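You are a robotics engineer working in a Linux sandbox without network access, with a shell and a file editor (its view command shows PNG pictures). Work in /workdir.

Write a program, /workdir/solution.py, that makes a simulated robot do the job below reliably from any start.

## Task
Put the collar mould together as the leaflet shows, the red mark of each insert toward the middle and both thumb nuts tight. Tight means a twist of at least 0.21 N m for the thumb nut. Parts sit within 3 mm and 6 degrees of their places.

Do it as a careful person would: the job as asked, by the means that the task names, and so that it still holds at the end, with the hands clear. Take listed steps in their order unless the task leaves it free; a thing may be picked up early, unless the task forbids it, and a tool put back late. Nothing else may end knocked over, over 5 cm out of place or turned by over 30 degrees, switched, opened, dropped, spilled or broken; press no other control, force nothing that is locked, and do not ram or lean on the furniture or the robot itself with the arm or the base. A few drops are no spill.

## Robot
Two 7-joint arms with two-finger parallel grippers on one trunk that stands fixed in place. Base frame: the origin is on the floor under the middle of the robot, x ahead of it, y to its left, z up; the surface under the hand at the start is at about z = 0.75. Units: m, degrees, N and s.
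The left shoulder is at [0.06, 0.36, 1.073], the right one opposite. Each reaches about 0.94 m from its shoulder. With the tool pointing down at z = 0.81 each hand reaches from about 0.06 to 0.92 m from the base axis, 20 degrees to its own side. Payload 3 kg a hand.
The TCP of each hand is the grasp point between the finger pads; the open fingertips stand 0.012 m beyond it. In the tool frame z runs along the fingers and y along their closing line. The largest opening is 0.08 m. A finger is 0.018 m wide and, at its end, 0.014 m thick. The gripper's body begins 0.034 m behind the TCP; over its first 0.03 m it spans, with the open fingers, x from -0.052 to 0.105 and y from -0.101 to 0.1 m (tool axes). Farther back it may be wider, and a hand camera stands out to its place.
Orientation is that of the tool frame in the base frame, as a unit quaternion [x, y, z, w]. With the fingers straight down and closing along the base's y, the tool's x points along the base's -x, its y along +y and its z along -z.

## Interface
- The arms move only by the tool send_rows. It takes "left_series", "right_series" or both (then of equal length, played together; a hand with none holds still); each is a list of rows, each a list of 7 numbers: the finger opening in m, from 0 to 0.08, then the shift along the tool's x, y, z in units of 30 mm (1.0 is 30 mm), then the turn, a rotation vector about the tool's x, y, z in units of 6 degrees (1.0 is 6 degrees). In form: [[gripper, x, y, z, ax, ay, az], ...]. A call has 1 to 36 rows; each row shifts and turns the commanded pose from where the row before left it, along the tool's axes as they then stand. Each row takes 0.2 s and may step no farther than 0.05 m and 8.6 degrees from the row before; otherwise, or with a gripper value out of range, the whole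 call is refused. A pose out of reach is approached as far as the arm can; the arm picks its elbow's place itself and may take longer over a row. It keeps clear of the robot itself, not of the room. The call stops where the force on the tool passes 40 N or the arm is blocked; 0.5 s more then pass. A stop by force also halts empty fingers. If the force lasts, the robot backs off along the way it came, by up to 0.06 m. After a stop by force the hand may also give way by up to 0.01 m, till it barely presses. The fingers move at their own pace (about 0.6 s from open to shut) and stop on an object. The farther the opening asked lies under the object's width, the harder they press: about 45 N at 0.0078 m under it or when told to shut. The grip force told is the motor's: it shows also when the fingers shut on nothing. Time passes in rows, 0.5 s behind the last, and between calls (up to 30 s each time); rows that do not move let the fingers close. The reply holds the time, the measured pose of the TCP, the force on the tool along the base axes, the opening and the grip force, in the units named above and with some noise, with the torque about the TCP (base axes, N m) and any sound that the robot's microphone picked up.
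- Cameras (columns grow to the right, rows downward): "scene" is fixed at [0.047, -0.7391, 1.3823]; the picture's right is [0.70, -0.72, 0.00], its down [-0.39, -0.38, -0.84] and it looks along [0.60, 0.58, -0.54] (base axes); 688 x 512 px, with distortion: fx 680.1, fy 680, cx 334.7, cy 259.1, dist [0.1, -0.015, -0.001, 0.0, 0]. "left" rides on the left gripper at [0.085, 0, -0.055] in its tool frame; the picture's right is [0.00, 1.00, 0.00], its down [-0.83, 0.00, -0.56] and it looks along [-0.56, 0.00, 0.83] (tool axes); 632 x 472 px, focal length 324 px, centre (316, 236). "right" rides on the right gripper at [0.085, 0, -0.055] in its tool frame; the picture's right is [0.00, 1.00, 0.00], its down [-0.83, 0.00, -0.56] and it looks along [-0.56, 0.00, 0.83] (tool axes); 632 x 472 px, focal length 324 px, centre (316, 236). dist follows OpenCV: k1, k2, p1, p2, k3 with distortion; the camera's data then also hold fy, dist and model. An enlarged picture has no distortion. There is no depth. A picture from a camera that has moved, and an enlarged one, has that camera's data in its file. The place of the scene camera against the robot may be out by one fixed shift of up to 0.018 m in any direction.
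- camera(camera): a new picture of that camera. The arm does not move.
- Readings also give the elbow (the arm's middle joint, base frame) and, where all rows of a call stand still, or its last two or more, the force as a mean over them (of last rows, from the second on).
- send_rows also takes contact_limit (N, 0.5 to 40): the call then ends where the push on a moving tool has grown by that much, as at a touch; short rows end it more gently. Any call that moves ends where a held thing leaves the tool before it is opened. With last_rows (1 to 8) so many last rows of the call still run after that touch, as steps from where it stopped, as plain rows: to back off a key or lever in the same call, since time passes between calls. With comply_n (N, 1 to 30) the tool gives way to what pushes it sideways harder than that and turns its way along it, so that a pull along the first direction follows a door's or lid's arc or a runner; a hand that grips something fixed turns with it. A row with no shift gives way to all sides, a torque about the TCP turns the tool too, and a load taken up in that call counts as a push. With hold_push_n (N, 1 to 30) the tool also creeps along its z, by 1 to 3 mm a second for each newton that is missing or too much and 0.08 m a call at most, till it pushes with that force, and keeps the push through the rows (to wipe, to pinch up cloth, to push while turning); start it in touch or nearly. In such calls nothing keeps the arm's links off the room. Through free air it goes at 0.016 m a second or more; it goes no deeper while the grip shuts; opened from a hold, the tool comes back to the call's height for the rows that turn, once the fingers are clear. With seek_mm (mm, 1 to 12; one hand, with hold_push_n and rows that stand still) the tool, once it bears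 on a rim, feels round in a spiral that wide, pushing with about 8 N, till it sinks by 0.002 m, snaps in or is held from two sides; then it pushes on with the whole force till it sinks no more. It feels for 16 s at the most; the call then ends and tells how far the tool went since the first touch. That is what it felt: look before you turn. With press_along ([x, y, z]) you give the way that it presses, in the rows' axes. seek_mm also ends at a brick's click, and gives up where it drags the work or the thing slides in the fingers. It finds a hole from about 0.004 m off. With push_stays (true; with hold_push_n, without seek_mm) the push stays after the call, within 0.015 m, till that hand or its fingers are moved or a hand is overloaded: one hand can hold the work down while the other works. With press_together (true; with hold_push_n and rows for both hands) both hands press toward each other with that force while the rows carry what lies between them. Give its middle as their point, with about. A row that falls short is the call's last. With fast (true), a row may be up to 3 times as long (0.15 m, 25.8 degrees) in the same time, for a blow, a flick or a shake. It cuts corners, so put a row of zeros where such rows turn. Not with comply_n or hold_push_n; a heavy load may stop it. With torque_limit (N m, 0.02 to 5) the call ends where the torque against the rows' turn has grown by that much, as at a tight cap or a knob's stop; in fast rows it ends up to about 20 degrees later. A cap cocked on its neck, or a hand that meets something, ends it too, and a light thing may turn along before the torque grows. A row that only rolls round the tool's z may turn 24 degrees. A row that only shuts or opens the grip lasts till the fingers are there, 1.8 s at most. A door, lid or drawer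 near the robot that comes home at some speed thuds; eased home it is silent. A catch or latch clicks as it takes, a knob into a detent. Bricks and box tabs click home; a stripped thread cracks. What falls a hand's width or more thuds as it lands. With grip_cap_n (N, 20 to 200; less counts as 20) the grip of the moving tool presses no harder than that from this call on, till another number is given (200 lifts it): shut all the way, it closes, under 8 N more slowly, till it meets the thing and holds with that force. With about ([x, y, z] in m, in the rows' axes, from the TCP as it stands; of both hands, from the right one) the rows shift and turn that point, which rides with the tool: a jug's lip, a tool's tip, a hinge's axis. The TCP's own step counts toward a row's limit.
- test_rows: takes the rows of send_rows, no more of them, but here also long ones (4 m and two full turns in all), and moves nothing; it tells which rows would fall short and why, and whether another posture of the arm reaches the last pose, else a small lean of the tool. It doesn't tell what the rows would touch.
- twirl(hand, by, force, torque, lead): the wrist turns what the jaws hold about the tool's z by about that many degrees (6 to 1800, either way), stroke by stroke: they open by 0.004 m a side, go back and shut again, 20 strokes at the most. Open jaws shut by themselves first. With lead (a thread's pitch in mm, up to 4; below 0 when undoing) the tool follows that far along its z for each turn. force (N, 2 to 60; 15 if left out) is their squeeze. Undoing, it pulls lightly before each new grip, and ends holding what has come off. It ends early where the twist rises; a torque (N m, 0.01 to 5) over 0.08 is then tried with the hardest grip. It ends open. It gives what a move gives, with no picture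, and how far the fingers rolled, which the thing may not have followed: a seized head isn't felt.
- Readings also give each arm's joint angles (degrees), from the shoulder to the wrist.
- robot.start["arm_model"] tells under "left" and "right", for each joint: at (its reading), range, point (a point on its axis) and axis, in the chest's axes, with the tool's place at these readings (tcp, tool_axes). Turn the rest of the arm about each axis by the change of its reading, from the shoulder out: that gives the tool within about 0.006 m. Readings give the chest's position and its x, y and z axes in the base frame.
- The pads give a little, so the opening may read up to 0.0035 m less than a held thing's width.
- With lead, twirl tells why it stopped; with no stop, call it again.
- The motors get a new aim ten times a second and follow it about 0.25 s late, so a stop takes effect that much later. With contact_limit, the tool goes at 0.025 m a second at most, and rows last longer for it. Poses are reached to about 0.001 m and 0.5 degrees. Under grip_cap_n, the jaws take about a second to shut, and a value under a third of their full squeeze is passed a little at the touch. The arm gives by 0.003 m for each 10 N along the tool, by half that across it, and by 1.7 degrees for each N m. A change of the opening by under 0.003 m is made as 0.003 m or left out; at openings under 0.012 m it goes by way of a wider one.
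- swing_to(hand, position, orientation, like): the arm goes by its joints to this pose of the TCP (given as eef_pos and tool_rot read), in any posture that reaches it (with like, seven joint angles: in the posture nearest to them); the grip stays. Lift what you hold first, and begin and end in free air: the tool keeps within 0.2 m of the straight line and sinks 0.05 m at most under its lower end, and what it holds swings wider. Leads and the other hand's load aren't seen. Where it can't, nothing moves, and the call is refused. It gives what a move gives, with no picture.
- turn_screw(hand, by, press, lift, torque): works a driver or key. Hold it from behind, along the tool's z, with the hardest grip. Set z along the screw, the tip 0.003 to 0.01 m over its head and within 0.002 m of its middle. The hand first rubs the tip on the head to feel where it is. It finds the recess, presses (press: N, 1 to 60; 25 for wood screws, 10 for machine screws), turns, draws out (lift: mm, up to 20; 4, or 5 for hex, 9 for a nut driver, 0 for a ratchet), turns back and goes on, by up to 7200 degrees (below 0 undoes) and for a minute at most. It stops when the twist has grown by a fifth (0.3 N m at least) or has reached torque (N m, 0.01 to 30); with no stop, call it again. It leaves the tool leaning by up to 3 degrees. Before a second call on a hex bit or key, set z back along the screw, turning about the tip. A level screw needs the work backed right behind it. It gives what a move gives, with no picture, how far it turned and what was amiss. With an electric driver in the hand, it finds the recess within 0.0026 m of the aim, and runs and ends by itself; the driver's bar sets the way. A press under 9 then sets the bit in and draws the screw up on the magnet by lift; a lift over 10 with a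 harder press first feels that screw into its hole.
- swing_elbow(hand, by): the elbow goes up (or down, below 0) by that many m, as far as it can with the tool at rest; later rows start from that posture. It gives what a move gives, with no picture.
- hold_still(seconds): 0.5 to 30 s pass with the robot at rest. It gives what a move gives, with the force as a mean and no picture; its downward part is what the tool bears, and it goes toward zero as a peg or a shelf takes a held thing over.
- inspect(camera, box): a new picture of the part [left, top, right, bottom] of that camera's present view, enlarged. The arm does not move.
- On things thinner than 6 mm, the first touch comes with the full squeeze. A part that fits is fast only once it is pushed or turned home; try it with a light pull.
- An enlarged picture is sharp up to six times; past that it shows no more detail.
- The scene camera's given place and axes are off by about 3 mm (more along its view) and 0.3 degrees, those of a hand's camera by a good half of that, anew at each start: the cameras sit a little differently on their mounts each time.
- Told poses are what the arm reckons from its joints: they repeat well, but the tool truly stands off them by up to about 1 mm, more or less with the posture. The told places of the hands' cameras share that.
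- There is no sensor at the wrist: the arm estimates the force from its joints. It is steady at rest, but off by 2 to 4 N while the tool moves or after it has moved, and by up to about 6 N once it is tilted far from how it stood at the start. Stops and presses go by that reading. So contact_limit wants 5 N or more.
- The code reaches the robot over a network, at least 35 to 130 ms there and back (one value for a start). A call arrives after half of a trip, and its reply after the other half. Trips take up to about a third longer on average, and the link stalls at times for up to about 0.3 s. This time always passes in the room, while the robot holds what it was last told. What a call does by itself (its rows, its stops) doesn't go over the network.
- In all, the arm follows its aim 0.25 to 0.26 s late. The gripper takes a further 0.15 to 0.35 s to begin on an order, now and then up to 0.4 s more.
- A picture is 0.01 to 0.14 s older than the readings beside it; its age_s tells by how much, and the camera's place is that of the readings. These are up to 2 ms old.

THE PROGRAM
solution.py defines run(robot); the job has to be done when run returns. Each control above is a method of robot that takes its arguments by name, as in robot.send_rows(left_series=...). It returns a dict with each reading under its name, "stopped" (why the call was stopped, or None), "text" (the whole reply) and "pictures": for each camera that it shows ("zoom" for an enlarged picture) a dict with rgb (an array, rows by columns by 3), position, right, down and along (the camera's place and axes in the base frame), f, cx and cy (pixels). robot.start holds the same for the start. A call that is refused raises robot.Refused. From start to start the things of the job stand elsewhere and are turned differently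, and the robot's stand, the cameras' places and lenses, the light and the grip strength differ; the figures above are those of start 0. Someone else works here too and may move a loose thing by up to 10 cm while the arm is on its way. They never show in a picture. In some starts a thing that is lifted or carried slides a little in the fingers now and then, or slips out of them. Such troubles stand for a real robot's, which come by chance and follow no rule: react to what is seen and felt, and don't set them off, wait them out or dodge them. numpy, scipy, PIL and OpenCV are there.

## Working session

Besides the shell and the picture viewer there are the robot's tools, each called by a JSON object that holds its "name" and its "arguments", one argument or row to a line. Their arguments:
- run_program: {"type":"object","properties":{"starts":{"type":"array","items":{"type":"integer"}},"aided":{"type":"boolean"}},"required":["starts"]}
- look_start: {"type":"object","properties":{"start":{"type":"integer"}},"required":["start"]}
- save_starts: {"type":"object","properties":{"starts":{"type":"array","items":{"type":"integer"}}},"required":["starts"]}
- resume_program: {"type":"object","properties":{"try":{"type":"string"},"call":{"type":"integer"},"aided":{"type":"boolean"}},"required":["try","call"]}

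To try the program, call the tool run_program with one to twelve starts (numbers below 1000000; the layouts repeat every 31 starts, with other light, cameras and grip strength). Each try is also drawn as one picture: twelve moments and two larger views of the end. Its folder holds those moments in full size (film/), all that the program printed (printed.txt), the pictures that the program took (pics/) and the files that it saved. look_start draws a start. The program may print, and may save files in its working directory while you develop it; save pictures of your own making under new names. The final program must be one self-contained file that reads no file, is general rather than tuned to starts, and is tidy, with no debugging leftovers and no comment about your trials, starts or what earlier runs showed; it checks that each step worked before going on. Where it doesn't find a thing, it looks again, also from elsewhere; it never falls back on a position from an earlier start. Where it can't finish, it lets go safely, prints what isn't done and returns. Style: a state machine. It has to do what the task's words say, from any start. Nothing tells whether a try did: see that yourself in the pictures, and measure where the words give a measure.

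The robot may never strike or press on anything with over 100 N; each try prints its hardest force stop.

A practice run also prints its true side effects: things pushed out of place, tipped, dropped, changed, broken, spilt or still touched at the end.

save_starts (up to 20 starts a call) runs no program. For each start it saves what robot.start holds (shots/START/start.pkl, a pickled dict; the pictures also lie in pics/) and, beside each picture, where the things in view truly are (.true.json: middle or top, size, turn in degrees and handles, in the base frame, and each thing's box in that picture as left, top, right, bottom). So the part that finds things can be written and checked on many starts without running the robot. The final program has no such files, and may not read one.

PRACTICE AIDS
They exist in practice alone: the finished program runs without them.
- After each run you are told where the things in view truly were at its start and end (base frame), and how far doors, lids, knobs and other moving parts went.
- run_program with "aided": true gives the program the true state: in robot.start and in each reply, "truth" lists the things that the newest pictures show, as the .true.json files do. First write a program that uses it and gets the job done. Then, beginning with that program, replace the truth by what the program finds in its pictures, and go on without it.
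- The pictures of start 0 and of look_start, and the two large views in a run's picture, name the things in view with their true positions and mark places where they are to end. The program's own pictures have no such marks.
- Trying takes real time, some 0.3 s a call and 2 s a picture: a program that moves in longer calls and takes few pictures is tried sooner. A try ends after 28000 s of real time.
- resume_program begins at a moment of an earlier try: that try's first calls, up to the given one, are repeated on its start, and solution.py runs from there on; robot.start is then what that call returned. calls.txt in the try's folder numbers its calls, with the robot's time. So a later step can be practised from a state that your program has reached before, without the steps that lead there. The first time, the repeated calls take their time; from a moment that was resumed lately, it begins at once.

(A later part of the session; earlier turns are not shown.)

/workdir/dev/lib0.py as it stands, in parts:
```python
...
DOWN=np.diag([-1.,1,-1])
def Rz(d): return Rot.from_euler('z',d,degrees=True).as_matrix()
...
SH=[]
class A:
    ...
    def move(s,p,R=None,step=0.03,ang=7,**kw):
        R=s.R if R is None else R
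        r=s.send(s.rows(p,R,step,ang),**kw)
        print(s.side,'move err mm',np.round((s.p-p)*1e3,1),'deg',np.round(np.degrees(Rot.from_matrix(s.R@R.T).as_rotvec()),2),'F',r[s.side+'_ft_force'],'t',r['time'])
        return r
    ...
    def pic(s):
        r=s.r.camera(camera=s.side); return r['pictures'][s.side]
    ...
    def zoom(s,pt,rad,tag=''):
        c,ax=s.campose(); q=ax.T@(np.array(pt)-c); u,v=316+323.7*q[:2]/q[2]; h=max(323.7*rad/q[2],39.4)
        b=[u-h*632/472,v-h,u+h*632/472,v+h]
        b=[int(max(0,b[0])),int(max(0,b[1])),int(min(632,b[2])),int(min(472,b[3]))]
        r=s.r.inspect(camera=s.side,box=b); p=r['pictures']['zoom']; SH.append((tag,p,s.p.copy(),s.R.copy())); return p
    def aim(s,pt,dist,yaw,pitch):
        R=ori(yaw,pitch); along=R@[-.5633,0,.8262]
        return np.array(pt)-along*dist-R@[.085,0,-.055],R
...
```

{"name": "run_program", "arguments": {
  "starts": [2],
  "aided": true
}}

```text
start 2: the program ran to its end; ended at 6 s after 12 calls; force stops 0; side effects: none; picture: runs/004_start2/film.png
truly, at the start (base frame, m): mould base middle [0.694, -0.025, 0.785], turned -82.0 degrees; cavity insert middle [0.557, 0.062, 0.763], turned -110.0 degrees; core pin middle [0.741, -0.191, 0.774], turned -91.0 degrees; guide pin middle [0.671, -0.332, 0.77], turned 153.0 degrees; cavity insert middle [0.845, 0.257, 0.763], turned 34.0 degrees; core pin middle [0.74, -0.23, 0.774], turned -91.0 degrees; guide pin middle [0.537, 0.002, 0.77], turned -120.0 degrees; cover plate middle [0.583, 0.24, 0.756], turned -97.0 degrees; sprue bush middle [0.559, -0.164, 0.761], turned 164.0 degrees; thumb nut middle [0.61, -0.337, 0.759], turned -155.0 degrees; thumb nut middle [0.66, -0.43, 0.759], turned -117.0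 degrees; pin block middle [0.739, -0.275, 0.758], turned -91.0 degrees; leaflet middle [0.897, -0.053, 0.883], turned -91.0 degrees
truly, at the end (base frame, m): mould base middle [0.694, -0.025, 0.785], turned -82.0 degrees; cavity insert middle [0.557, 0.062, 0.763], turned -110.0 degrees; core pin middle [0.741, -0.191, 0.774], turned -91.0 degrees; guide pin middle [0.671, -0.332, 0.77], turned 153.0 degrees; cavity insert middle [0.845, 0.257, 0.763], turned 34.0 degrees; core pin middle [0.74, -0.23, 0.774], turned -91.0 degrees; guide pin middle [0.537, 0.002, 0.77], turned -120.0 degrees; cover plate middle [0.583, 0.24, 0.756], turned -97.0 degrees; sprue bush middle [0.559, -0.164, 0.761], turned 164.0 degrees; thumb nut middle [0.61, -0.337, 0.759], turned -155.0 degrees; thumb nut middle [0.66, -0.43, 0.759], turned -117.0 degrees; leaflet middle [0.897, -0.053, 0.883], turned -91.0 degrees; pin block middle [0.739, -0.275, 0.758], turned -91.0 degrees
ut the tool's z of", 'chest position', 'chest axes', 'truth', 'pictures']) dict_keys([])
{'stopped': None, 'text': 'right hand would fall short: row 8, 9, 10, 11, 12, 13, 14 (row 8: the arm is stretched; short by 0.028 m and 0.0 degrees; no clear posture reaches the last pose from here)', 'right hand would fall short': 'row 8, 9, 10, 11, 12, 13, 14 (row 8: the arm is stretched; short by 0.028 m and 0.0 degrees; no clear posture reaches the last pose from here)', 'truth': [{'name': 'mould base', 'centre': [0.694, -0.025, 0.785], 'size': [0.24, 0.096, 0.07], 'yaw': -82.0, 'tilt': 0, 'foot_top_z': [0.75, 0.82]}, {'name': 'cavity insert', 'centre': [0.557, 0.062, 0.763], 'size': [0.051, 0.044, 0.026], 'yaw': -110.0, 'tilt': 0, 'foot_top_z': [0.75, 0.776]}, {'name': 'core pin', 'centre': [0.741, -0.191, 0.774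], 'size': [0.009, 0.009, 0.041], 'yaw': -91.0, 'tilt': 0, 'foot_top_z': [0.754, 0.795]}, {'name': 'guide pin', 'centre': [0.671, -0.332, 0.77], 'size': [0.012, 0.012, 0.041], 'yaw': 153.0, 'tilt': 0, 'foot_top_z': [0.75, 0.791]}, {'name': 'cavity insert', 'centre': [0.845, 0.257, 0.763], 'size': [0.051, 0.044, 0.026], 'yaw': 34.0, 'tilt': 0, 'foot_top_z': [0.75, 0.776]}, {'name': 'core pin', 'centre': [0.74, -0.23, 0.774], 'size': [0.009, 0.009, 0.041], 'yaw': -91.0, 'tilt': 0, 'foot_top_z': [0.754, 0.795]}, {'name': 'guide pin', 'centre': [0.537, 0.002, 0.77], 'size': [0.012, 0.012, 0.041], 'yaw': -120.0, 'tilt': 0, 'foot_top_z': [0.75, 0.791]}, {'name': 'cover plate', 'centre': [0.583, 0.24, 0.756], 'size': [0.23, 0.056, 0.012], 'yaw': -97.0, 'tilt': 0, 'foot_top_z': [0.75, 0.762]}, {'name': 'sprue bush', 'centre': [0.559, -0.164, 0.761], 'size': [0.024, 0.024, 0.023], 'yaw': 164.0, 'tilt': 0, 'foot_top_z': [0.75, 0.773]}, {'name': 'thumb nut', 'centre': [0.61, -0.337, 0.759], 'size': [0.031, 0.031, 0.018], 'yaw': -155.0, 'tilt': 0, 'foot_top_z': [0.75, 0.768]}, {'name': 'thumb nut', 'centre': [0.66, -0.43, 0.759], 'size': [0.031, 0.031, 0.018], 'yaw': -117.0, 'tilt': 0, 'foot_top_z': [0.75, 0.768]}, {'name': 'pin block', 'centre': [0.739, -0.275, 0.758], 'size': [0.196, 0.052, 0.017], 'yaw': -91.0, 'tilt': 0, 'foot_top_z': [0.75, 0.767]}, {'name': 'leaflet', 'centre': [0.897, -0.053, 0.883], 'size': [0.42, 0.193, 0.265], 'yaw': -91.0, 'tilt': 0, 'foot_top_z': [0.75, 1.015]}], 'pictures': {}}
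left move err mm [0.1 0.5 0.5] deg [0.11 0.   0.  ] F [1.3, 0.9, 0.1] t 3.7
left move err mm [-43.8  -0.4  -3.3] deg [  0.08 -15.    -0.14] F [0.4, 0.8, 0.8] t 5.6
```

```bash
cd /workdir; cut -c1-600 runs/004_start2/printed.txt | head -40; ls runs/004_start2 runs/004_start2/pics; cat runs/004_start2/calls.txt; cat > dev/mont.py <<'E'
import cv2,numpy as np,glob,sys
def mont(files,out='/workdir/dev/v.png',cols=3,w=632,h=472):
    ims=[]
    for f in files:
        im=cv2.imread(f) if isinstance(f,str) else f
        im=cv2.resize(im,(w,h),interpolation=cv2.INTER_AREA)
        if isinstance(f,str): cv2.putText(im,f.split('/')[-1][:-4],(4,16),0,0.5,(0,255,255),1)
        ims.append(im)
    while len(ims)%cols: ims.append(np.zeros_like(ims[0]))
    cv2.imwrite(out,np.vstack([np.hstack(ims[i:i+cols]) for i in range(0,len(ims),cols)]))
if __name__=='__main__':
    d=sys.argv[1]; f=sorted(glob.glob(d+'/pics/*.png'))
    f=[x for x in f if not x.split('/')[-1].startswith('000')]
    a,b=int(sys.argv[2]),int(sys.argv[3]); cols=int(sys.argv[4]) if len(sys.argv)>4 else 3
    w=min(632,1900//cols)
    mont(f[a:b],cols=cols,w=w,h=w*472//632)
E
python3 dev/mont.py runs/004_start2 0 8 3
```

```text
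<class 'list'> [{'name': 'mould base', 'centre': [0.694, -0.025, 0.785], 'size': [0.24, 0.096, 0.07], 'yaw': -82.0, 'tilt': 0, 'foot_top_z': [0.75, 0.82]}, {'name': 'cavity insert', 'centre': [0.557, 0.062, 0.763], 'size': [0.051, 0.044, 0.026], 'yaw': -110.0, 'tilt': 0, 'foot_top_z': [0.75, 0.776]}]
right move err mm [0.2 0.1 0.2] deg [ 0.11  0.   -0.  ] F [-0.7, 1.3, -1.5] t 1.4
time: 1.4
left_eef_pos: [0.6493, 0.1717, 1.0505]
left_tool_rot: [0.0, 1.0, 0.0, 0.0]
left_ft_force: [0.7, 0.4, 0.3]
left_torque: [-0.2, 0.13, 0.05]
left_opening: 0.08
left_grasp_force: 0.0
left_joint angles: [13.3, 13.2, 4.8, 104.4, -1.2, 62.4, 18.5]
left_elbow: [0.2069, 0.3181, 1.3622]
right_eef_pos: [0.6282, -0.4, 1.0928]
right_tool_rot: [0.0, 1.0, 0.001, -0.001]
right_ft_force: [-0.7, 1.3, -1.5]
right_torque: [0.07, 0.08, 0.0]
right_opening: 0.08
right_grasp_force: 0.1
right_joint angles: [-1.7, 2.9, -2.4, 111.7, 0.2, 65.5, -4.2]
right_elbow: [0.158, -0.3661, 1.3839]
right joints allow a turn about the tool's z of: [120.0, -200.0]
chest position: [-0.0001, 0.0002, 1.0728]
chest axes: [[1.0, -0.0001, 0.0], [0.0001, 1.0, -0.0001], [0.0, 0.0001, 1.0]]
dict_keys(['stopped', 'text', 'time', 'left_eef_pos', 'left_tool_rot', 'left_ft_force', 'left_torque', 'left_opening', 'left_grasp_force', 'left_joint angles', 'left_elbow', 'right_eef_pos', 'right_tool_rot', 'right_ft_force', 'right_torque', 'right_opening', 'right_grasp_force', 'right_joint angles', 'right_elbow', "right joints allow a turn about the tool's z of", 'chest position', 'chest axes', 'truth', 'pictures']) dict_keys([])
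{'stopped': None, 'text': 'right hand would fall short: row 8, 9, 10, 11, 12, 13, 14 (row 8: the arm is stretched; short by 0.028 m and 0.0 degrees; no clear posture reaches the last pose from here)', 'right hand would fall short': 'row 8, 9, 10, 11, 12, 13, 14 (row 8: the arm is stretched; short by 0.028 m and 0.0 degrees; no clear posture reaches the last pose from here)', 'truth': [{'name': 'mould base', 'centre': [0.694, -0.025, 0.785], 'size': [0.24, 0.096, 0.07], 'yaw': -82.0, 'tilt': 0, 'foot_top_z': [0.75, 0.82]}, {'name': 'cavity insert', 'centre': [0.557, 0.062, 0.763], 'size': [0.05
left move err mm [0.1 0.5 0.5] deg [0.11 0.   0.  ] F [1.3, 0.9, 0.1] t 3.7
left move err mm [-43.8  -0.4  -3.3] deg [  0.08 -15.    -0.14] F [0.4, 0.8, 0.8] t 5.6
runs/004_start2:
calls.txt
film
film.png
pics
printed.txt
sh.pkl
solution.py

runs/004_start2/pics:
000_left.json
000_left.png
000_right.json
000_right.png
000_scene.json
000_scene.png
004_left.json
004_left.png
005_zoom.json
005_zoom.png
006_zoom.json
006_zoom.png
007_zoom.json
007_zoom.png
010_left.json
010_left.png
011_zoom.json
011_zoom.png
012_zoom.json
012_zoom.png
013_zoom.json
013_zoom.png
1 1.4 s send_rows
2 1.5 s test_rows
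3 3.7 s send_rows
4 3.8 s camera
5 3.9 s inspect
6 4.1 s inspect
7 4.2 s inspect
8 5.6 s send_rows
9 5.8 s camera
10 5.8 s inspect
11 6.0 s inspect
12 6.1 s inspect
```

View /workdir/dev/v.png

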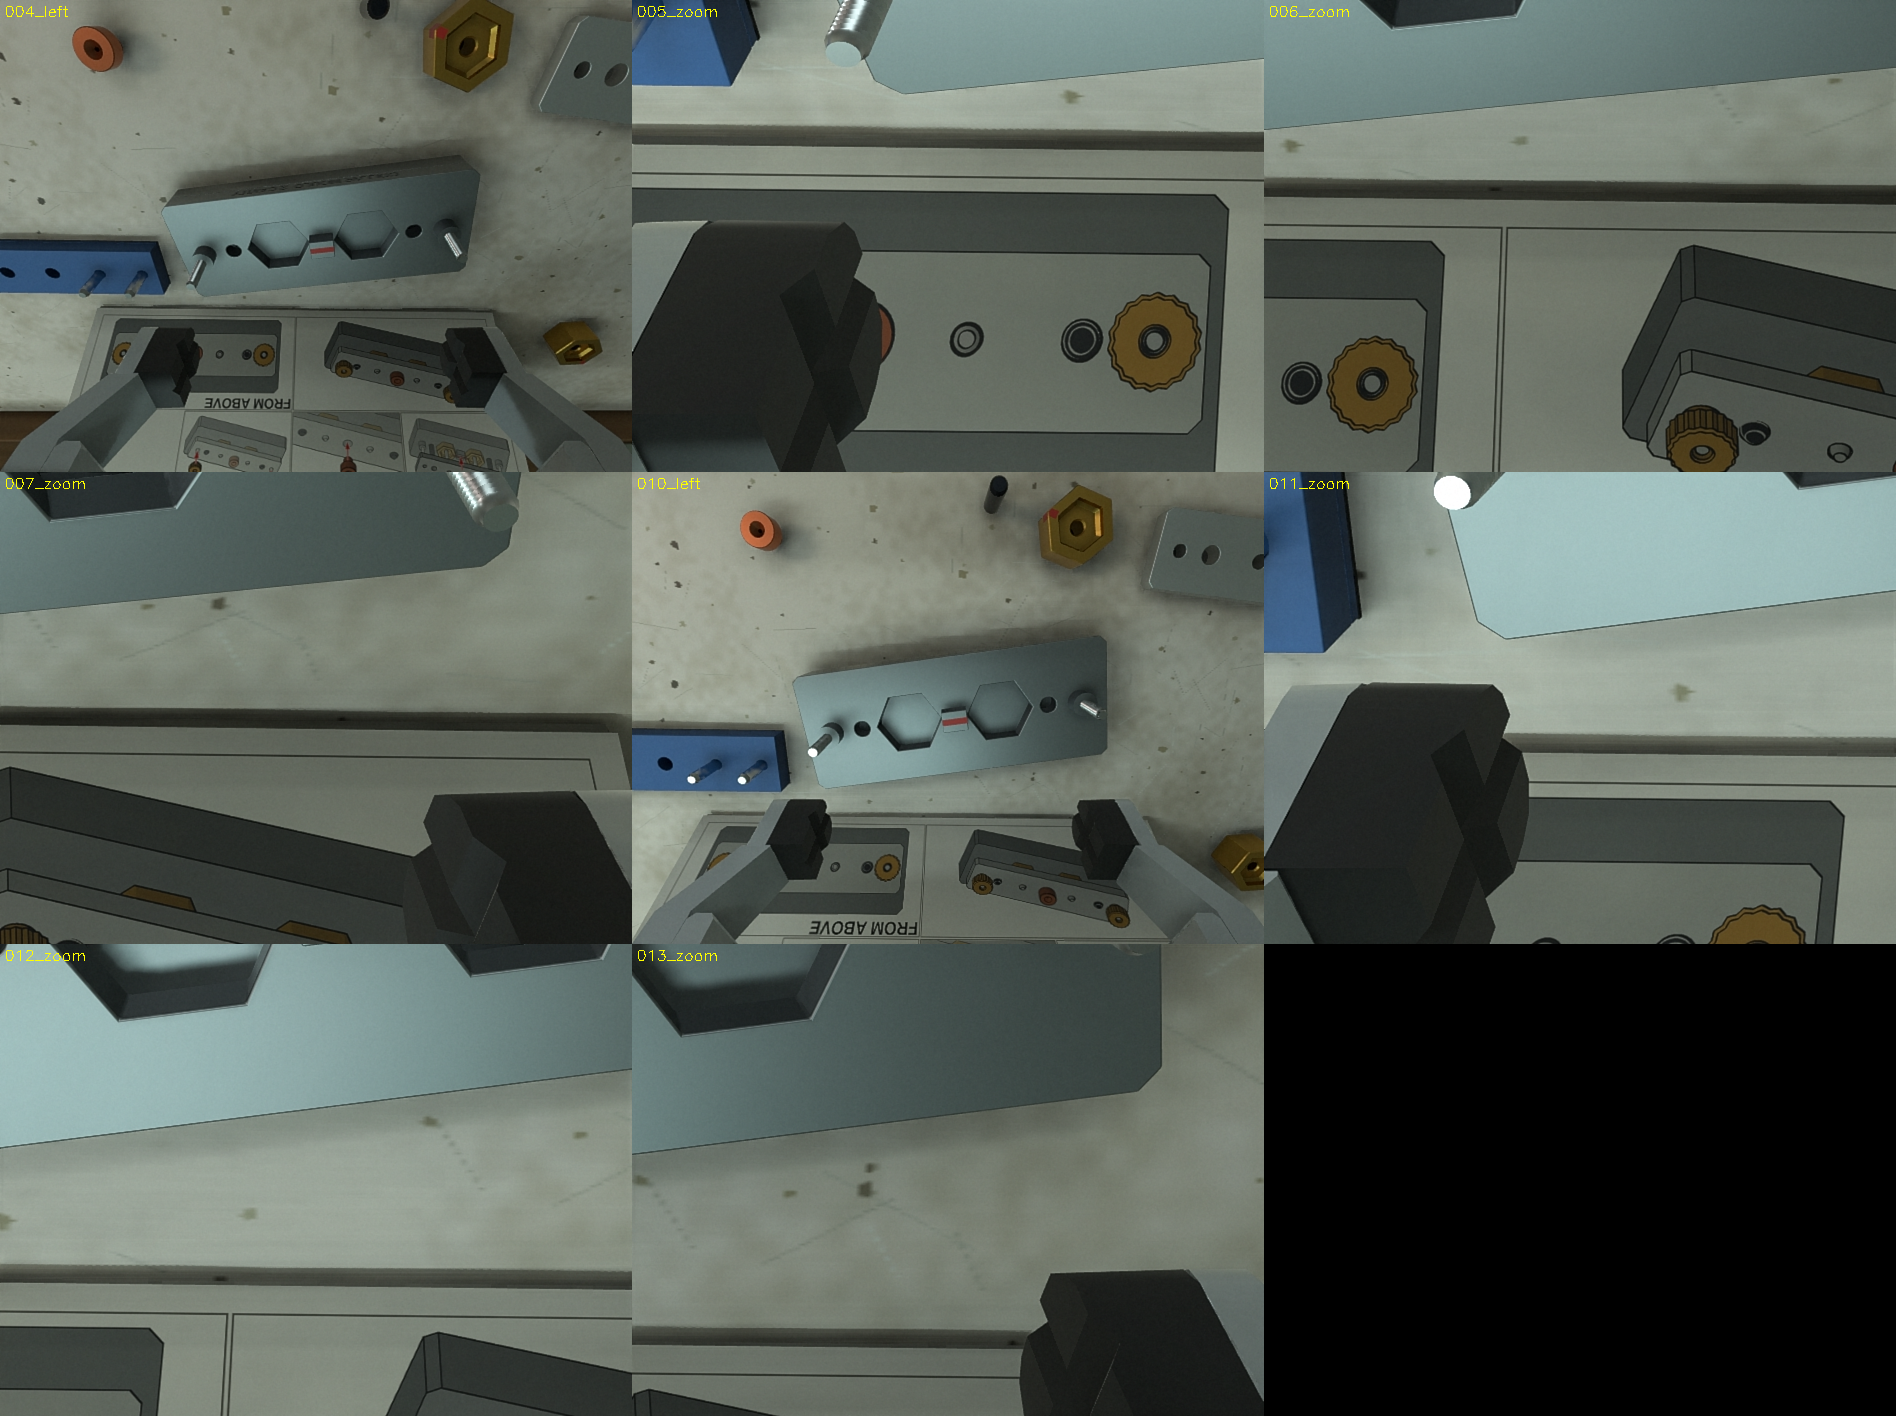

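```bash
cd /workdir; sed -i 's/u,v=316+323.7\*q\[:2\]\/q\[2\]/u,v=np.array([316,236])+323.7*q[:2]\/q[2]/' dev/lib0.py
cat > dev/e2.py <<'E'
def run(robot):
    T=robot.start['truth']
    get=lambda n:[t for t in T if t['name']==n]
    L=A(robot,'left'); Rr=A(robot,'right')
    b=get('mould base')[0]; base=np.array(b['centre']); base[2]=0.78; ax=Rz(b['yaw'])[:,0]
    for yaw,pitch,d in [(0,-30,0.22),(0,0,0.2),(0,30,0.26)]:
        L.move(*L.aim(base,d,yaw,pitch)); SH.append(('base',L.pic(),L.p,L.R))
        for dy in (-0.088,-0.036,0.036,0.088): L.zoom(base+ax*dy+[0,0,0.012*(abs(dy)>.05)],0.035,'base')
    L.move(L.p+[0,0,0.1],DOWN)
    t=get('cavity insert'); c=np.array(max(t,key=lambda t:t['centre'][1])['centre'])
    for yaw,pitch,d in [(0,-34,0.17),(0,0,0.18),(0,30,0.24)]:
        L.move(*L.aim(c,d,yaw,pitch)); L.zoom(c,0.03,'insert')
    c=np.array(get('cover plate')[0]['centre']); ax=Rz(get('cover plate')[0]['yaw'])[:,0]
    for yaw,pitch,d in [(0,-34,0.2)]:
        L.move(*L.aim(c,d,yaw,pitch)); SH.append(('plate',L.pic(),L.p,L.R))
        for dy in (-0.085,0,0.085): L.zoom(c+ax*dy,0.035,'plate')
    L.move(np.array([0.4,0.35,1.0]),DOWN)
    for n in ['core pin','guide pin','sprue bush','thumb nut']:
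        c=np.array(min(get(n),key=lambda t:t['centre'][1])['centre'])
        for yaw,pitch,d in [(0,-34,0.17),(0,0,0.18),(0,35,0.27)]:
            Rr.move(*Rr.aim(c,d,yaw,pitch)); Rr.zoom(c,0.024,n)
        Rr.move(Rr.p+[0,0,0.08])
    pickle.dump(SH,open('sh.pkl','wb'))
E
cat dev/lib0.py dev/e2.py > solution.py
```

```text
(no output)
```

{"name": "run_program", "arguments": {
  "starts": [26],
  "aided": true
}}

```text
start 26: the program ran to its end; ended at 54 s after 59 calls; force stops 0; side effects: none; picture: runs/005_start26/film.png
truly, at the start (base frame, m): mould base middle [0.522, -0.032, 0.785], turned -95.0 degrees; cavity insert middle [0.407, -0.022, 0.763], turned -5.0 degrees; core pin middle [0.487, -0.244, 0.774], turned -89.0 degrees; guide pin middle [0.557, -0.196, 0.77], turned 5.0 degrees; cavity insert middle [0.489, 0.328, 0.763], turned 45.0 degrees; core pin middle [0.487, -0.284, 0.774], turned -89.0 degrees; guide pin middle [0.328, -0.24, 0.77], turned 24.0 degrees; cover plate middle [0.354, 0.274, 0.756], turned -87.0 degrees; sprue bush middle [0.427, -0.161, 0.761], turned 34.0 degrees; thumb nut middle [0.365, -0.183, 0.759], turned -148.0 degrees; thumb nut middle [0.569, -0.363, 0.759], turned -157.0 degrees; pin block middle [0.488, -0.329, 0.758], turned -89.0 degrees; leaflet middle [0.715, 0.031, 0.883], turned -89.0 degrees
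truly, at the end (base frame, m): mould base middle [0.522, -0.032, 0.785], turned -95.0 degrees; cavity insert middle [0.407, -0.022, 0.763], turned -5.0 degrees; core pin middle [0.487, -0.244, 0.774], turned -89.0 degrees; guide pin middle [0.557, -0.196, 0.77], turned 5.0 degrees; cavity insert middle [0.489, 0.328, 0.763], turned 45.0 degrees; core pin middle [0.487, -0.284, 0.774], turned -89.0 degrees; guide pin middle [0.328, -0.24, 0.77], turned 24.0 degrees; cover plate middle [0.354, 0.274, 0.756], turned -87.0 degrees; sprue bush middle [0.427, -0.161, 0.761], turned 34.0 degrees; thumb nut middle [0.365, -0.183, 0.759], turned -148.0 degrees; thumb nut middle [0.569, -0.363, 0.759], turned -157.0 degrees; pin block middle [0.488, -0.329, 0.758], turned -89.0 degrees
left move err mm [ 0.4  0.7 -0.3] deg [-0.17  0.02 -0.19] F [-1.8, 1.7, -0.2] t 2.4
left move err mm [ 0.3 -0.5  0.1] deg [ 0.   -0.23  0.34] F [-0.8, 0.0, -0.5] t 4.8
left move err mm [-0.1  0.1  0.4] deg [0.19 0.09 0.17] F [-1.6, 0.6, 1.8] t 7.1
left move err mm [-0.5  0.4  0.2] deg [-0.11  0.46 -0.46] F [-2.3, -0.7, -0.4] t 9.5
left move err mm [0.3 0.2 0.7] deg [ 0.03 -0.06  0.11] F [0.9, 0.6, 0.1] t 13.2
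left move err mm [-0.3  0.2  0.3] deg [ 0.   -0.34 -0.23] F [-1.4, 0.1, 1.4] t 15.2
left move err mm [ 0.3 -0.6  0.2] deg [ 0.07 -0.27  0.61] F [-1.4, -0.6, 0.8] t 18.9
left move err mm [-1.1  0.3 -0.3] deg [-0.13  0.69 -0.44] F [-1.0, 0.7, -2.1] t 22.0
left move err mm [-0.5 -1.1  0.8] deg [ 0.   -0.46  0.  ] F [-2.6, 0.0, -2.2] t 24.6
right move err mm [-0.7  0.1 -0.6] deg [-0.14  0.3  -0.08] F [-0.6, -0.8, -1.1] t 26.6
right move err mm [0.4 0.  1.4] deg [ 0.   -0.34  0.23] F [-1.0, -1.8, 0.6] t 28.3
right move err mm [14.1  0.1 -0.7] deg [ 0.32  3.31 -0.26] F [-0.3, -1.8, 0.0] t 33.4
right move err mm [  0.7  -0.4 -43.5] deg [-0.03  0.11  0.11] F [-0.7, -3.6, -0.4] t 34.5
right move err mm [-15.9 -43.3  60.3] deg [  0.13 -64.49  -0.42] F [-1.0, -1.6, 0.2] t 35.3
right move err mm [ 39.1 -42.2  41.7] deg [  0.   -29.91  -0.23] F [-0.8, -2.2, -0.6] t 36.3
right move err mm [166.8 -39.5  32.9] deg [ 0.07  4.87 -0.22] F [-0.6, -0.9, 0.6] t 37.2
right move err mm [  0.2  -0.1 -80.2] deg [0. 0. 0.] F [-0.3, -0.9, 0.2] t 38.2
right move err mm [-113.2 -111.5   58.9] deg [ -0.15 -60.35  -0.08] F [-0.2, -1.6, 0.4] t 39.2
right move err mm [-0.2 -0.2  0.5] deg [-0.34  0.    0.23] F [-1.0, -2.5, -0.4] t 41.0
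right move err mm [-0.   3.3  0.9] deg [ 0.06  0.2  -0.58] F [0.7, 0.2, 0.4] t 43.4
right move err mm [ -0.5  -2.7 -42.5] deg [ 0.4  -0.26  0.25] F [0.7, -2.0, -1.0] t 45.2
right move err mm [-182.5  109.9   33.5] deg [  0.16 -37.78  -0.29] F [-2.8, -0.7, 0.6] t 48.3
right move err mm [-113.4   97.2   13.5] deg [ 0.69 -4.01 -0.34] F [-0.3, 0.5, 0.4] t 49.3
right move err mm [10.9 48.6  3.6] deg [ 0.51 15.66 -0.08] F [-0.1, -0.6, 0.8] t 51.0
right move err mm [0.1 0.2 0.7] deg [-0.13 -0.    0.09] F [-1.6, 0.6, -0.6] t 53.5
```

```bash
cd /workdir; python3 dev/mont.py runs/005_start26 0 15 4; cp dev/v.png dev/v1.png;  python3 dev/mont.py runs/005_start26 15 34 4
```

```text
(no output)
```

View /workdir/dev/v1.png

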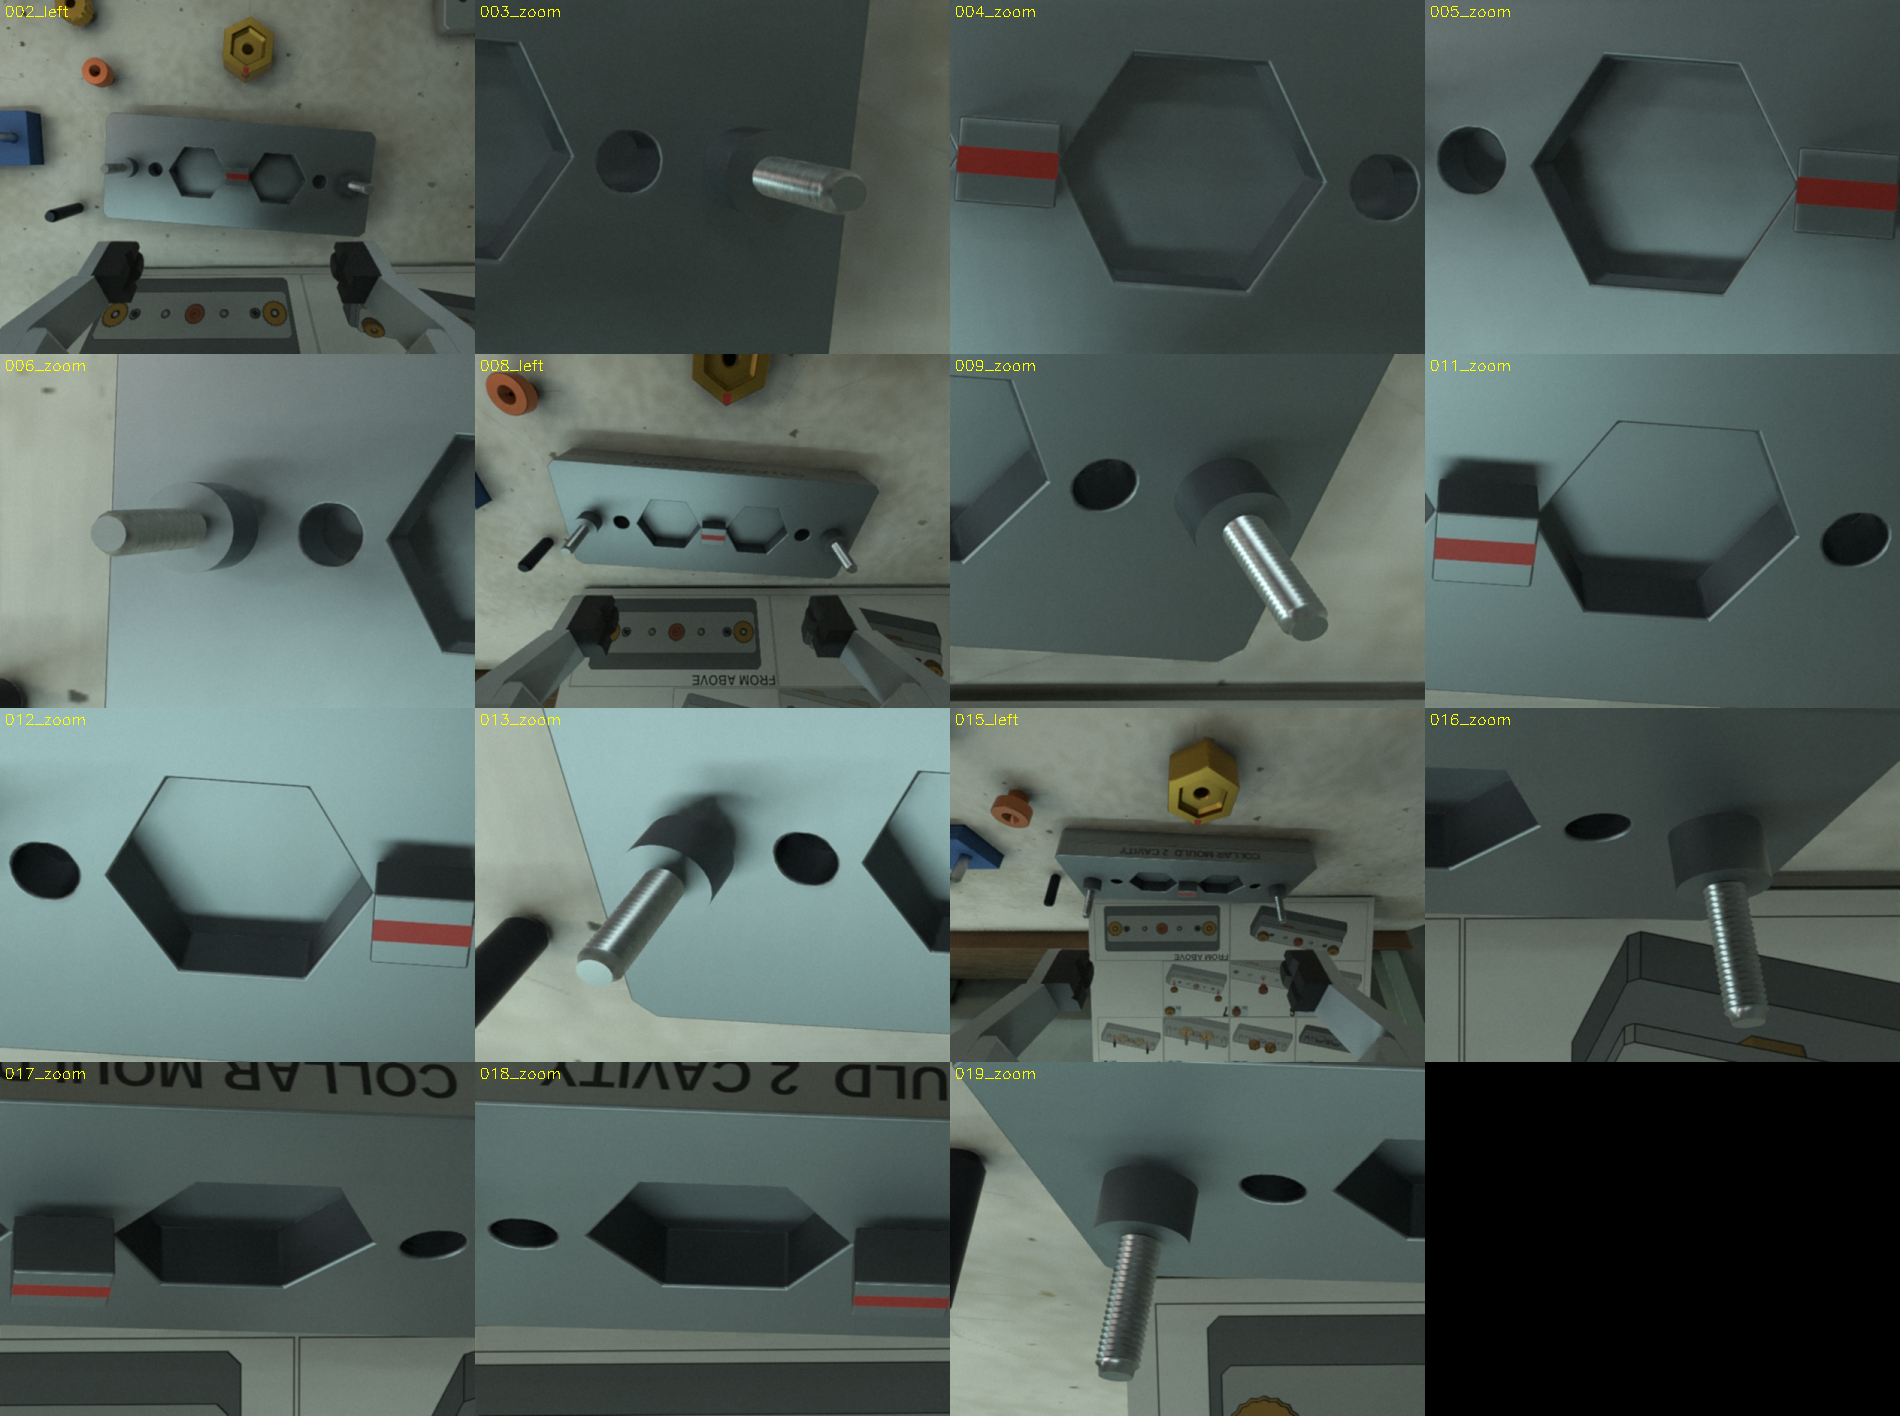

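View /workdir/dev/v.png

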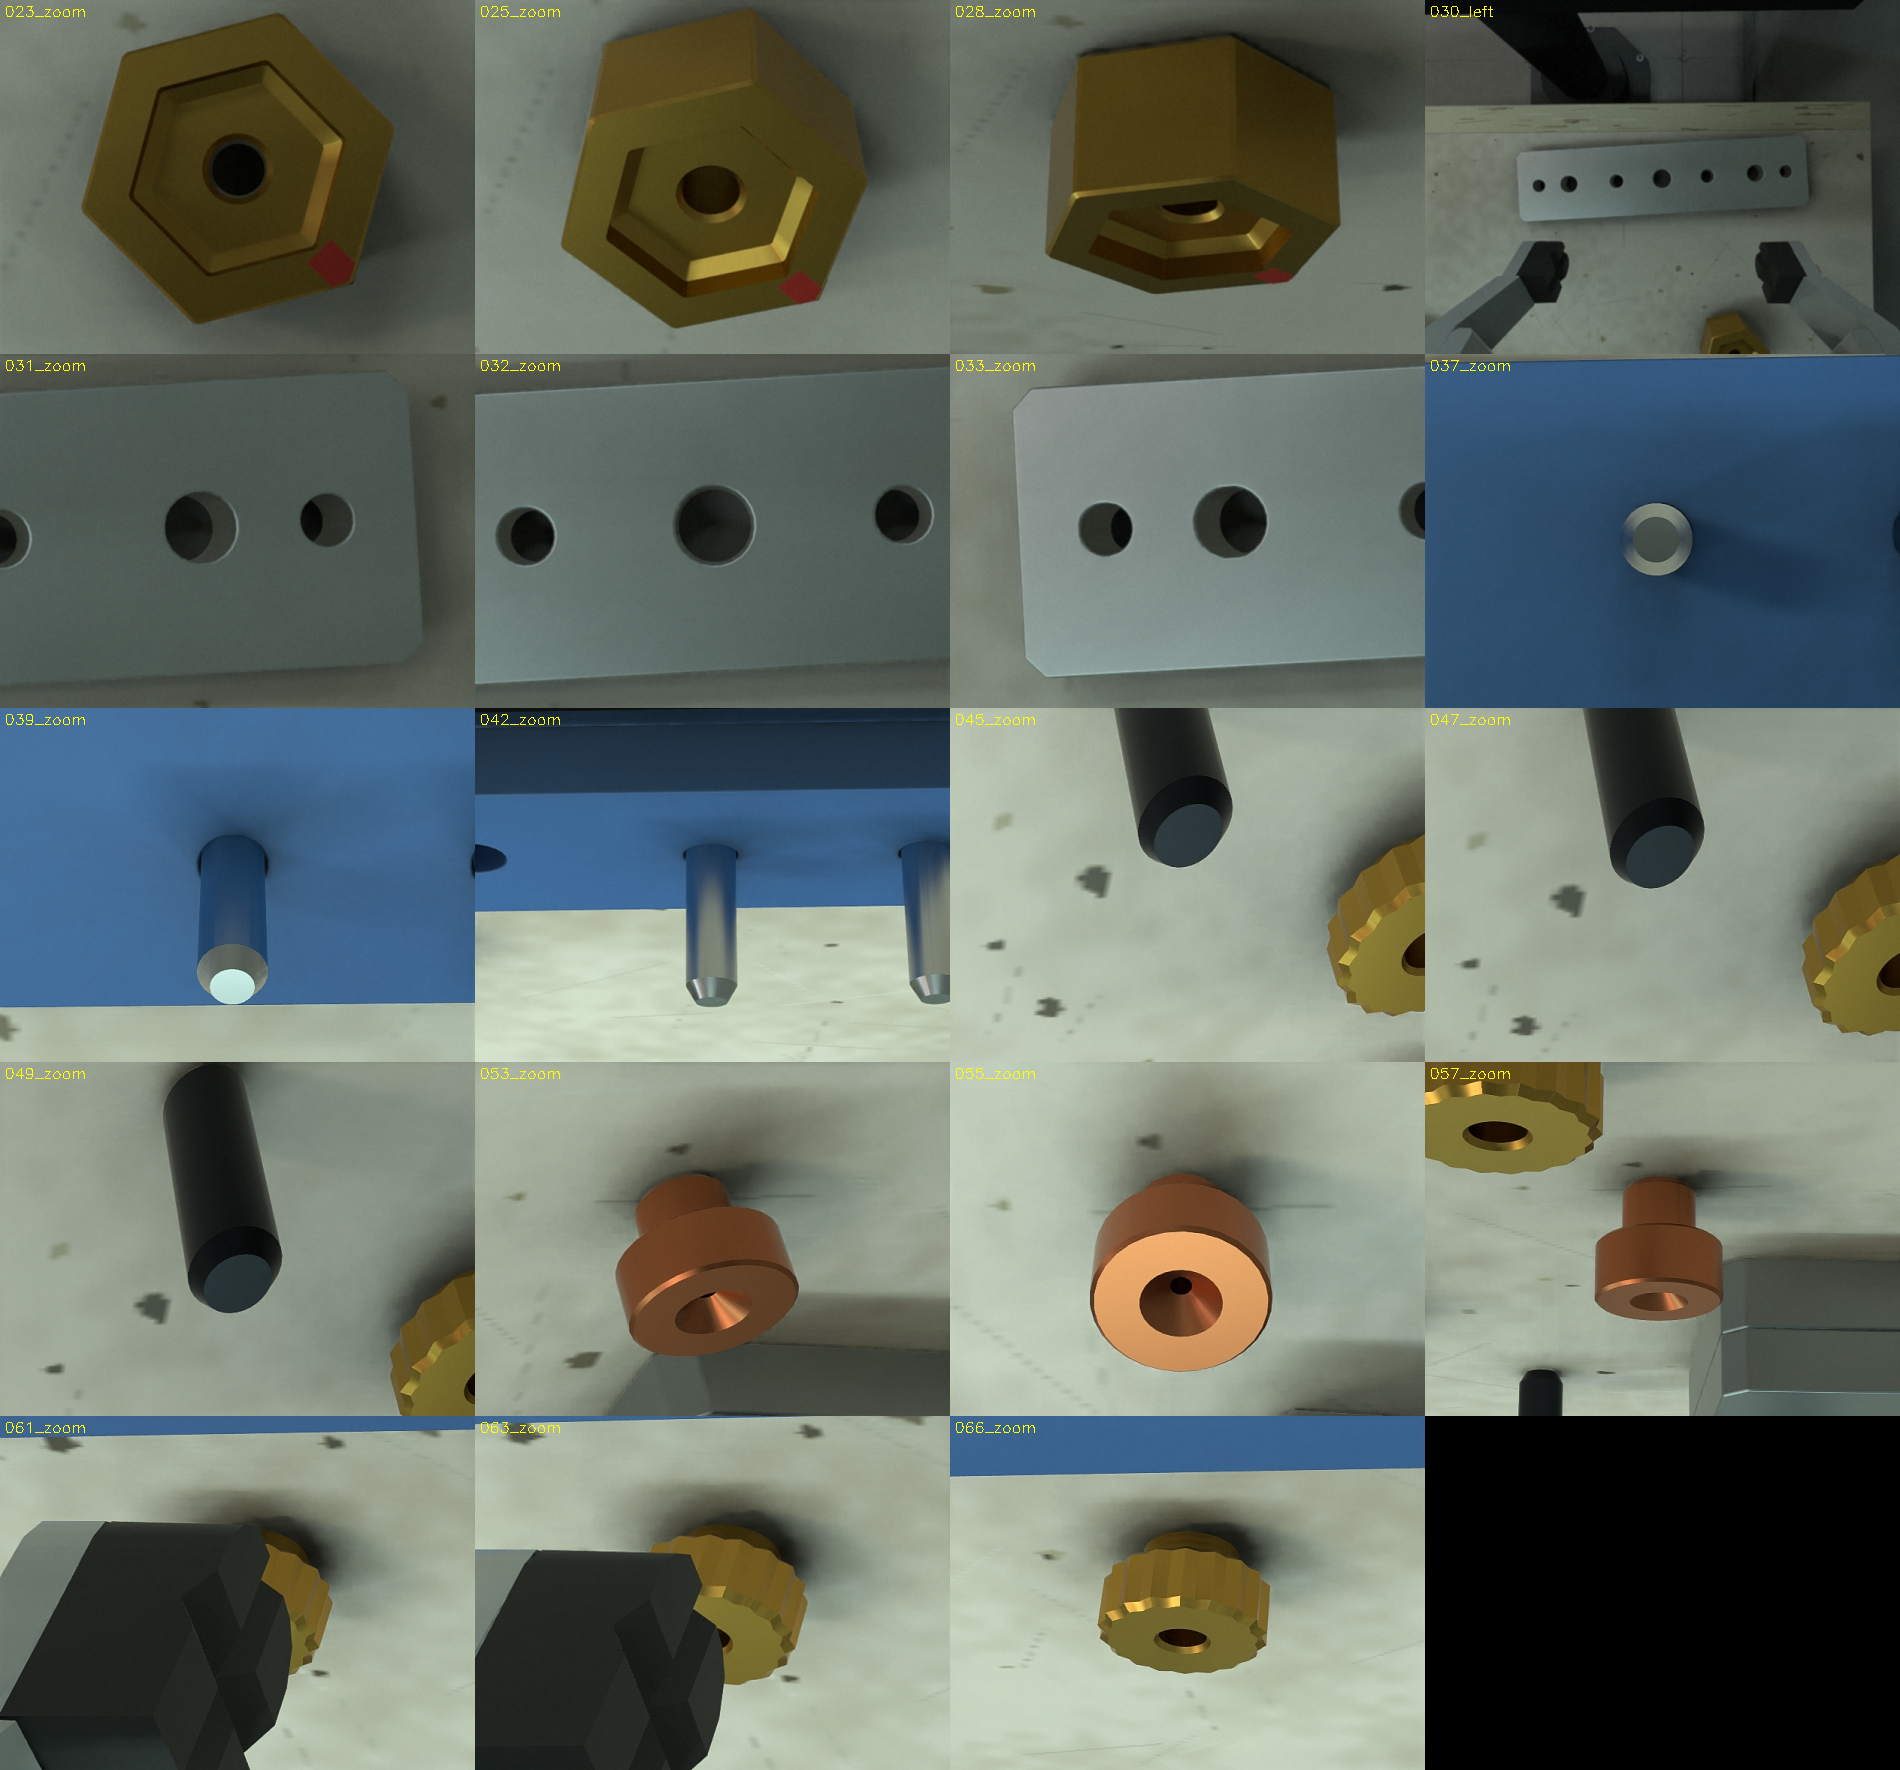

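```bash
cd /workdir; cat > dev/geo.py <<'E'
import pickle, numpy as np, cv2, json
from scipy.spatial.transform import Rotation as Rot
def Rz(d): return Rot.from_euler('z',d,degrees=True).as_matrix()
def proj(p,X):
    d=X-p['position']; z=d@p['along']
    return np.stack([p['cx']+p['f']*(d@p['right'])/z-.5,p['cy']+p['f']*(d@p['down'])/z-.5],-1)
def rect(p,o,ex,ey,xr,yr,s=10000):
    xs=np.arange(xr[0],xr[1],1/s); ys=np.arange(yr[1],yr[0],-1/s)
    X=o+xs[None,:,None]*ex+ys[:,None,None]*ey
    uv=proj(p,X).astype(np.float32)
    im=cv2.remap(p['rgb'],uv[...,0],uv[...,1],cv2.INTER_LINEAR)
    im=np.clip(im*1.5,0,255).astype(np.uint8)
    for k in range(int(np.ceil(xr[0]*200)),int(xr[1]*200)+1):
        u=int(round((k/200-xr[0])*s)); cv2.line(im,(u,0),(u,8),(255,255,0),1)
        if k%2==0: cv2.putText(im,str(k*5),(u-8,20),0,0.4,(255,255,0),1)
        for j in range(int(np.ceil(yr[0]*200)),int(yr[1]*200)+1):
            v=int(round((yr[1]-j/200)*s)); cv2.circle(im,(u,v),1,(255,255,0),-1)
            if k==int(np.ceil(xr[0]*200)): cv2.putText(im,str(j*5),(2,v+4),0,0.4,(255,255,0),1)
    return im[:,:,::-1]
E
cat > dev/g1.py <<'E'
from geo import *
SH=pickle.load(open('../runs/005_start26/sh.pkl','rb'))
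for i,s in enumerate(SH): print(i,s[0],s[1]['f'],s[1]['position'])
R=Rz(-95);o=np.array([0.522,-0.032,0.78]);Z=np.array([0,0,1.])
a=[rect(SH[i][1],o,R[:,0],R[:,1],r,(-.03,.03),8000) for i,r in [(3,(0,.07)),(4,(.06,.125)),(8,(0,.07))]]
b=[rect(SH[i][1],o*[1,1,0]+[0,0,.75],R[:,0],Z,r,(0.015,.075),8000) for i,r in [(13,(0,.07)),(14,(.06,.125)),(9,(.055,.125))]]
w=min(np.hstack(a).shape[1],np.hstack(b).shape[1])
R=Rz(0)
def side(i,c,w=.02):
    p=SH[i][1]; d=np.array([c[0],c[1],0])-p['position']*[1,1,0]; d/=np.linalg.norm(d); ex=np.cross(d,Z)
    return rect(p,np.array([c[0],c[1],.75]),ex,Z,(-w,w),(-.01,.05),8000)
c=[side(24,(0.487,-0.284)),side(27,(0.328,-0.24)),side(30,(0.427,-0.161)),side(33,(0.569,-0.363)),side(17,(.489,.328),.03)]
w=min(w,np.hstack(c).shape[1])
cv2.imwrite('v.png',np.vstack([np.hstack(a)[:,:w],np.hstack(b)[:,:w],np.hstack(c)[:,:w]]))
E
cd dev; python3 g1.py
```

```text
0 base 323.7 [ 0.5052 -0.0315  0.9988]
1 base 1401.3 [ 0.505  -0.0314  0.999 ]
2 base 1482.6 [ 0.505  -0.0314  0.999 ]
3 base 1482.6 [ 0.5049 -0.0314  0.9991]
4 base 1401.3 [ 0.5049 -0.0314  0.9991]
5 base 323.7 [ 0.4082 -0.0335  0.9458]
6 base 1311.5 [ 0.4083 -0.0336  0.9458]
7 base 1354.9 [ 0.4083 -0.0336  0.9459]
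8 base 1337.2 [ 0.4084 -0.0336  0.9459]
9 base 1242.3 [ 0.4083 -0.0336  0.9459]
10 base 323.7 [ 0.2866 -0.0324  0.8937]
11 base 1756.3 [ 0.2869 -0.0321  0.8938]
12 base 1776.7 [ 0.2867 -0.0323  0.8939]
13 base 1733.9 [ 0.2868 -0.0322  0.8939]
14 base 1677.0 [ 0.2868 -0.0322  0.8939]
15 insert 1340.3 [0.4877 0.3274 0.9333]
16 insert 1414.8 [0.3864 0.3281 0.9117]
17 insert 1877.0 [0.2719 0.3257 0.8672]
18 plate 323.7 [0.3528 0.2739 0.956 ]
19 plate 1346.0 [0.3526 0.2742 0.956 ]
20 plate 1346.0 [0.3527 0.2741 0.956 ]
21 plate 1346.0 [0.3526 0.2742 0.956 ]
22 core pin 1663.4 [ 0.4864 -0.2837  0.9436]
23 core pin 1776.7 [ 0.386  -0.2845  0.9231]
24 core pin 1948.5 [ 0.2488 -0.2835  0.8741]
25 guide pin 1286.8 [ 0.25   -0.2829  0.9111]
26 guide pin 1294.9 [ 0.2496 -0.2813  0.9105]
27 guide pin 1346.0 [ 0.2428 -0.2793  0.9064]
28 sprue bush 1930.1 [ 0.2525 -0.272   0.9081]
29 sprue bush 1776.7 [ 0.3259 -0.161   0.9098]
30 sprue bush 1934.2 [ 0.1748 -0.157   0.8575]
31 thumb nut 1930.1 [ 0.3386 -0.2527  0.9185]
32 thumb nut 1948.5 [ 0.3507 -0.2659  0.9145]
33 thumb nut 1930.1 [ 0.3305 -0.3142  0.8854]
```

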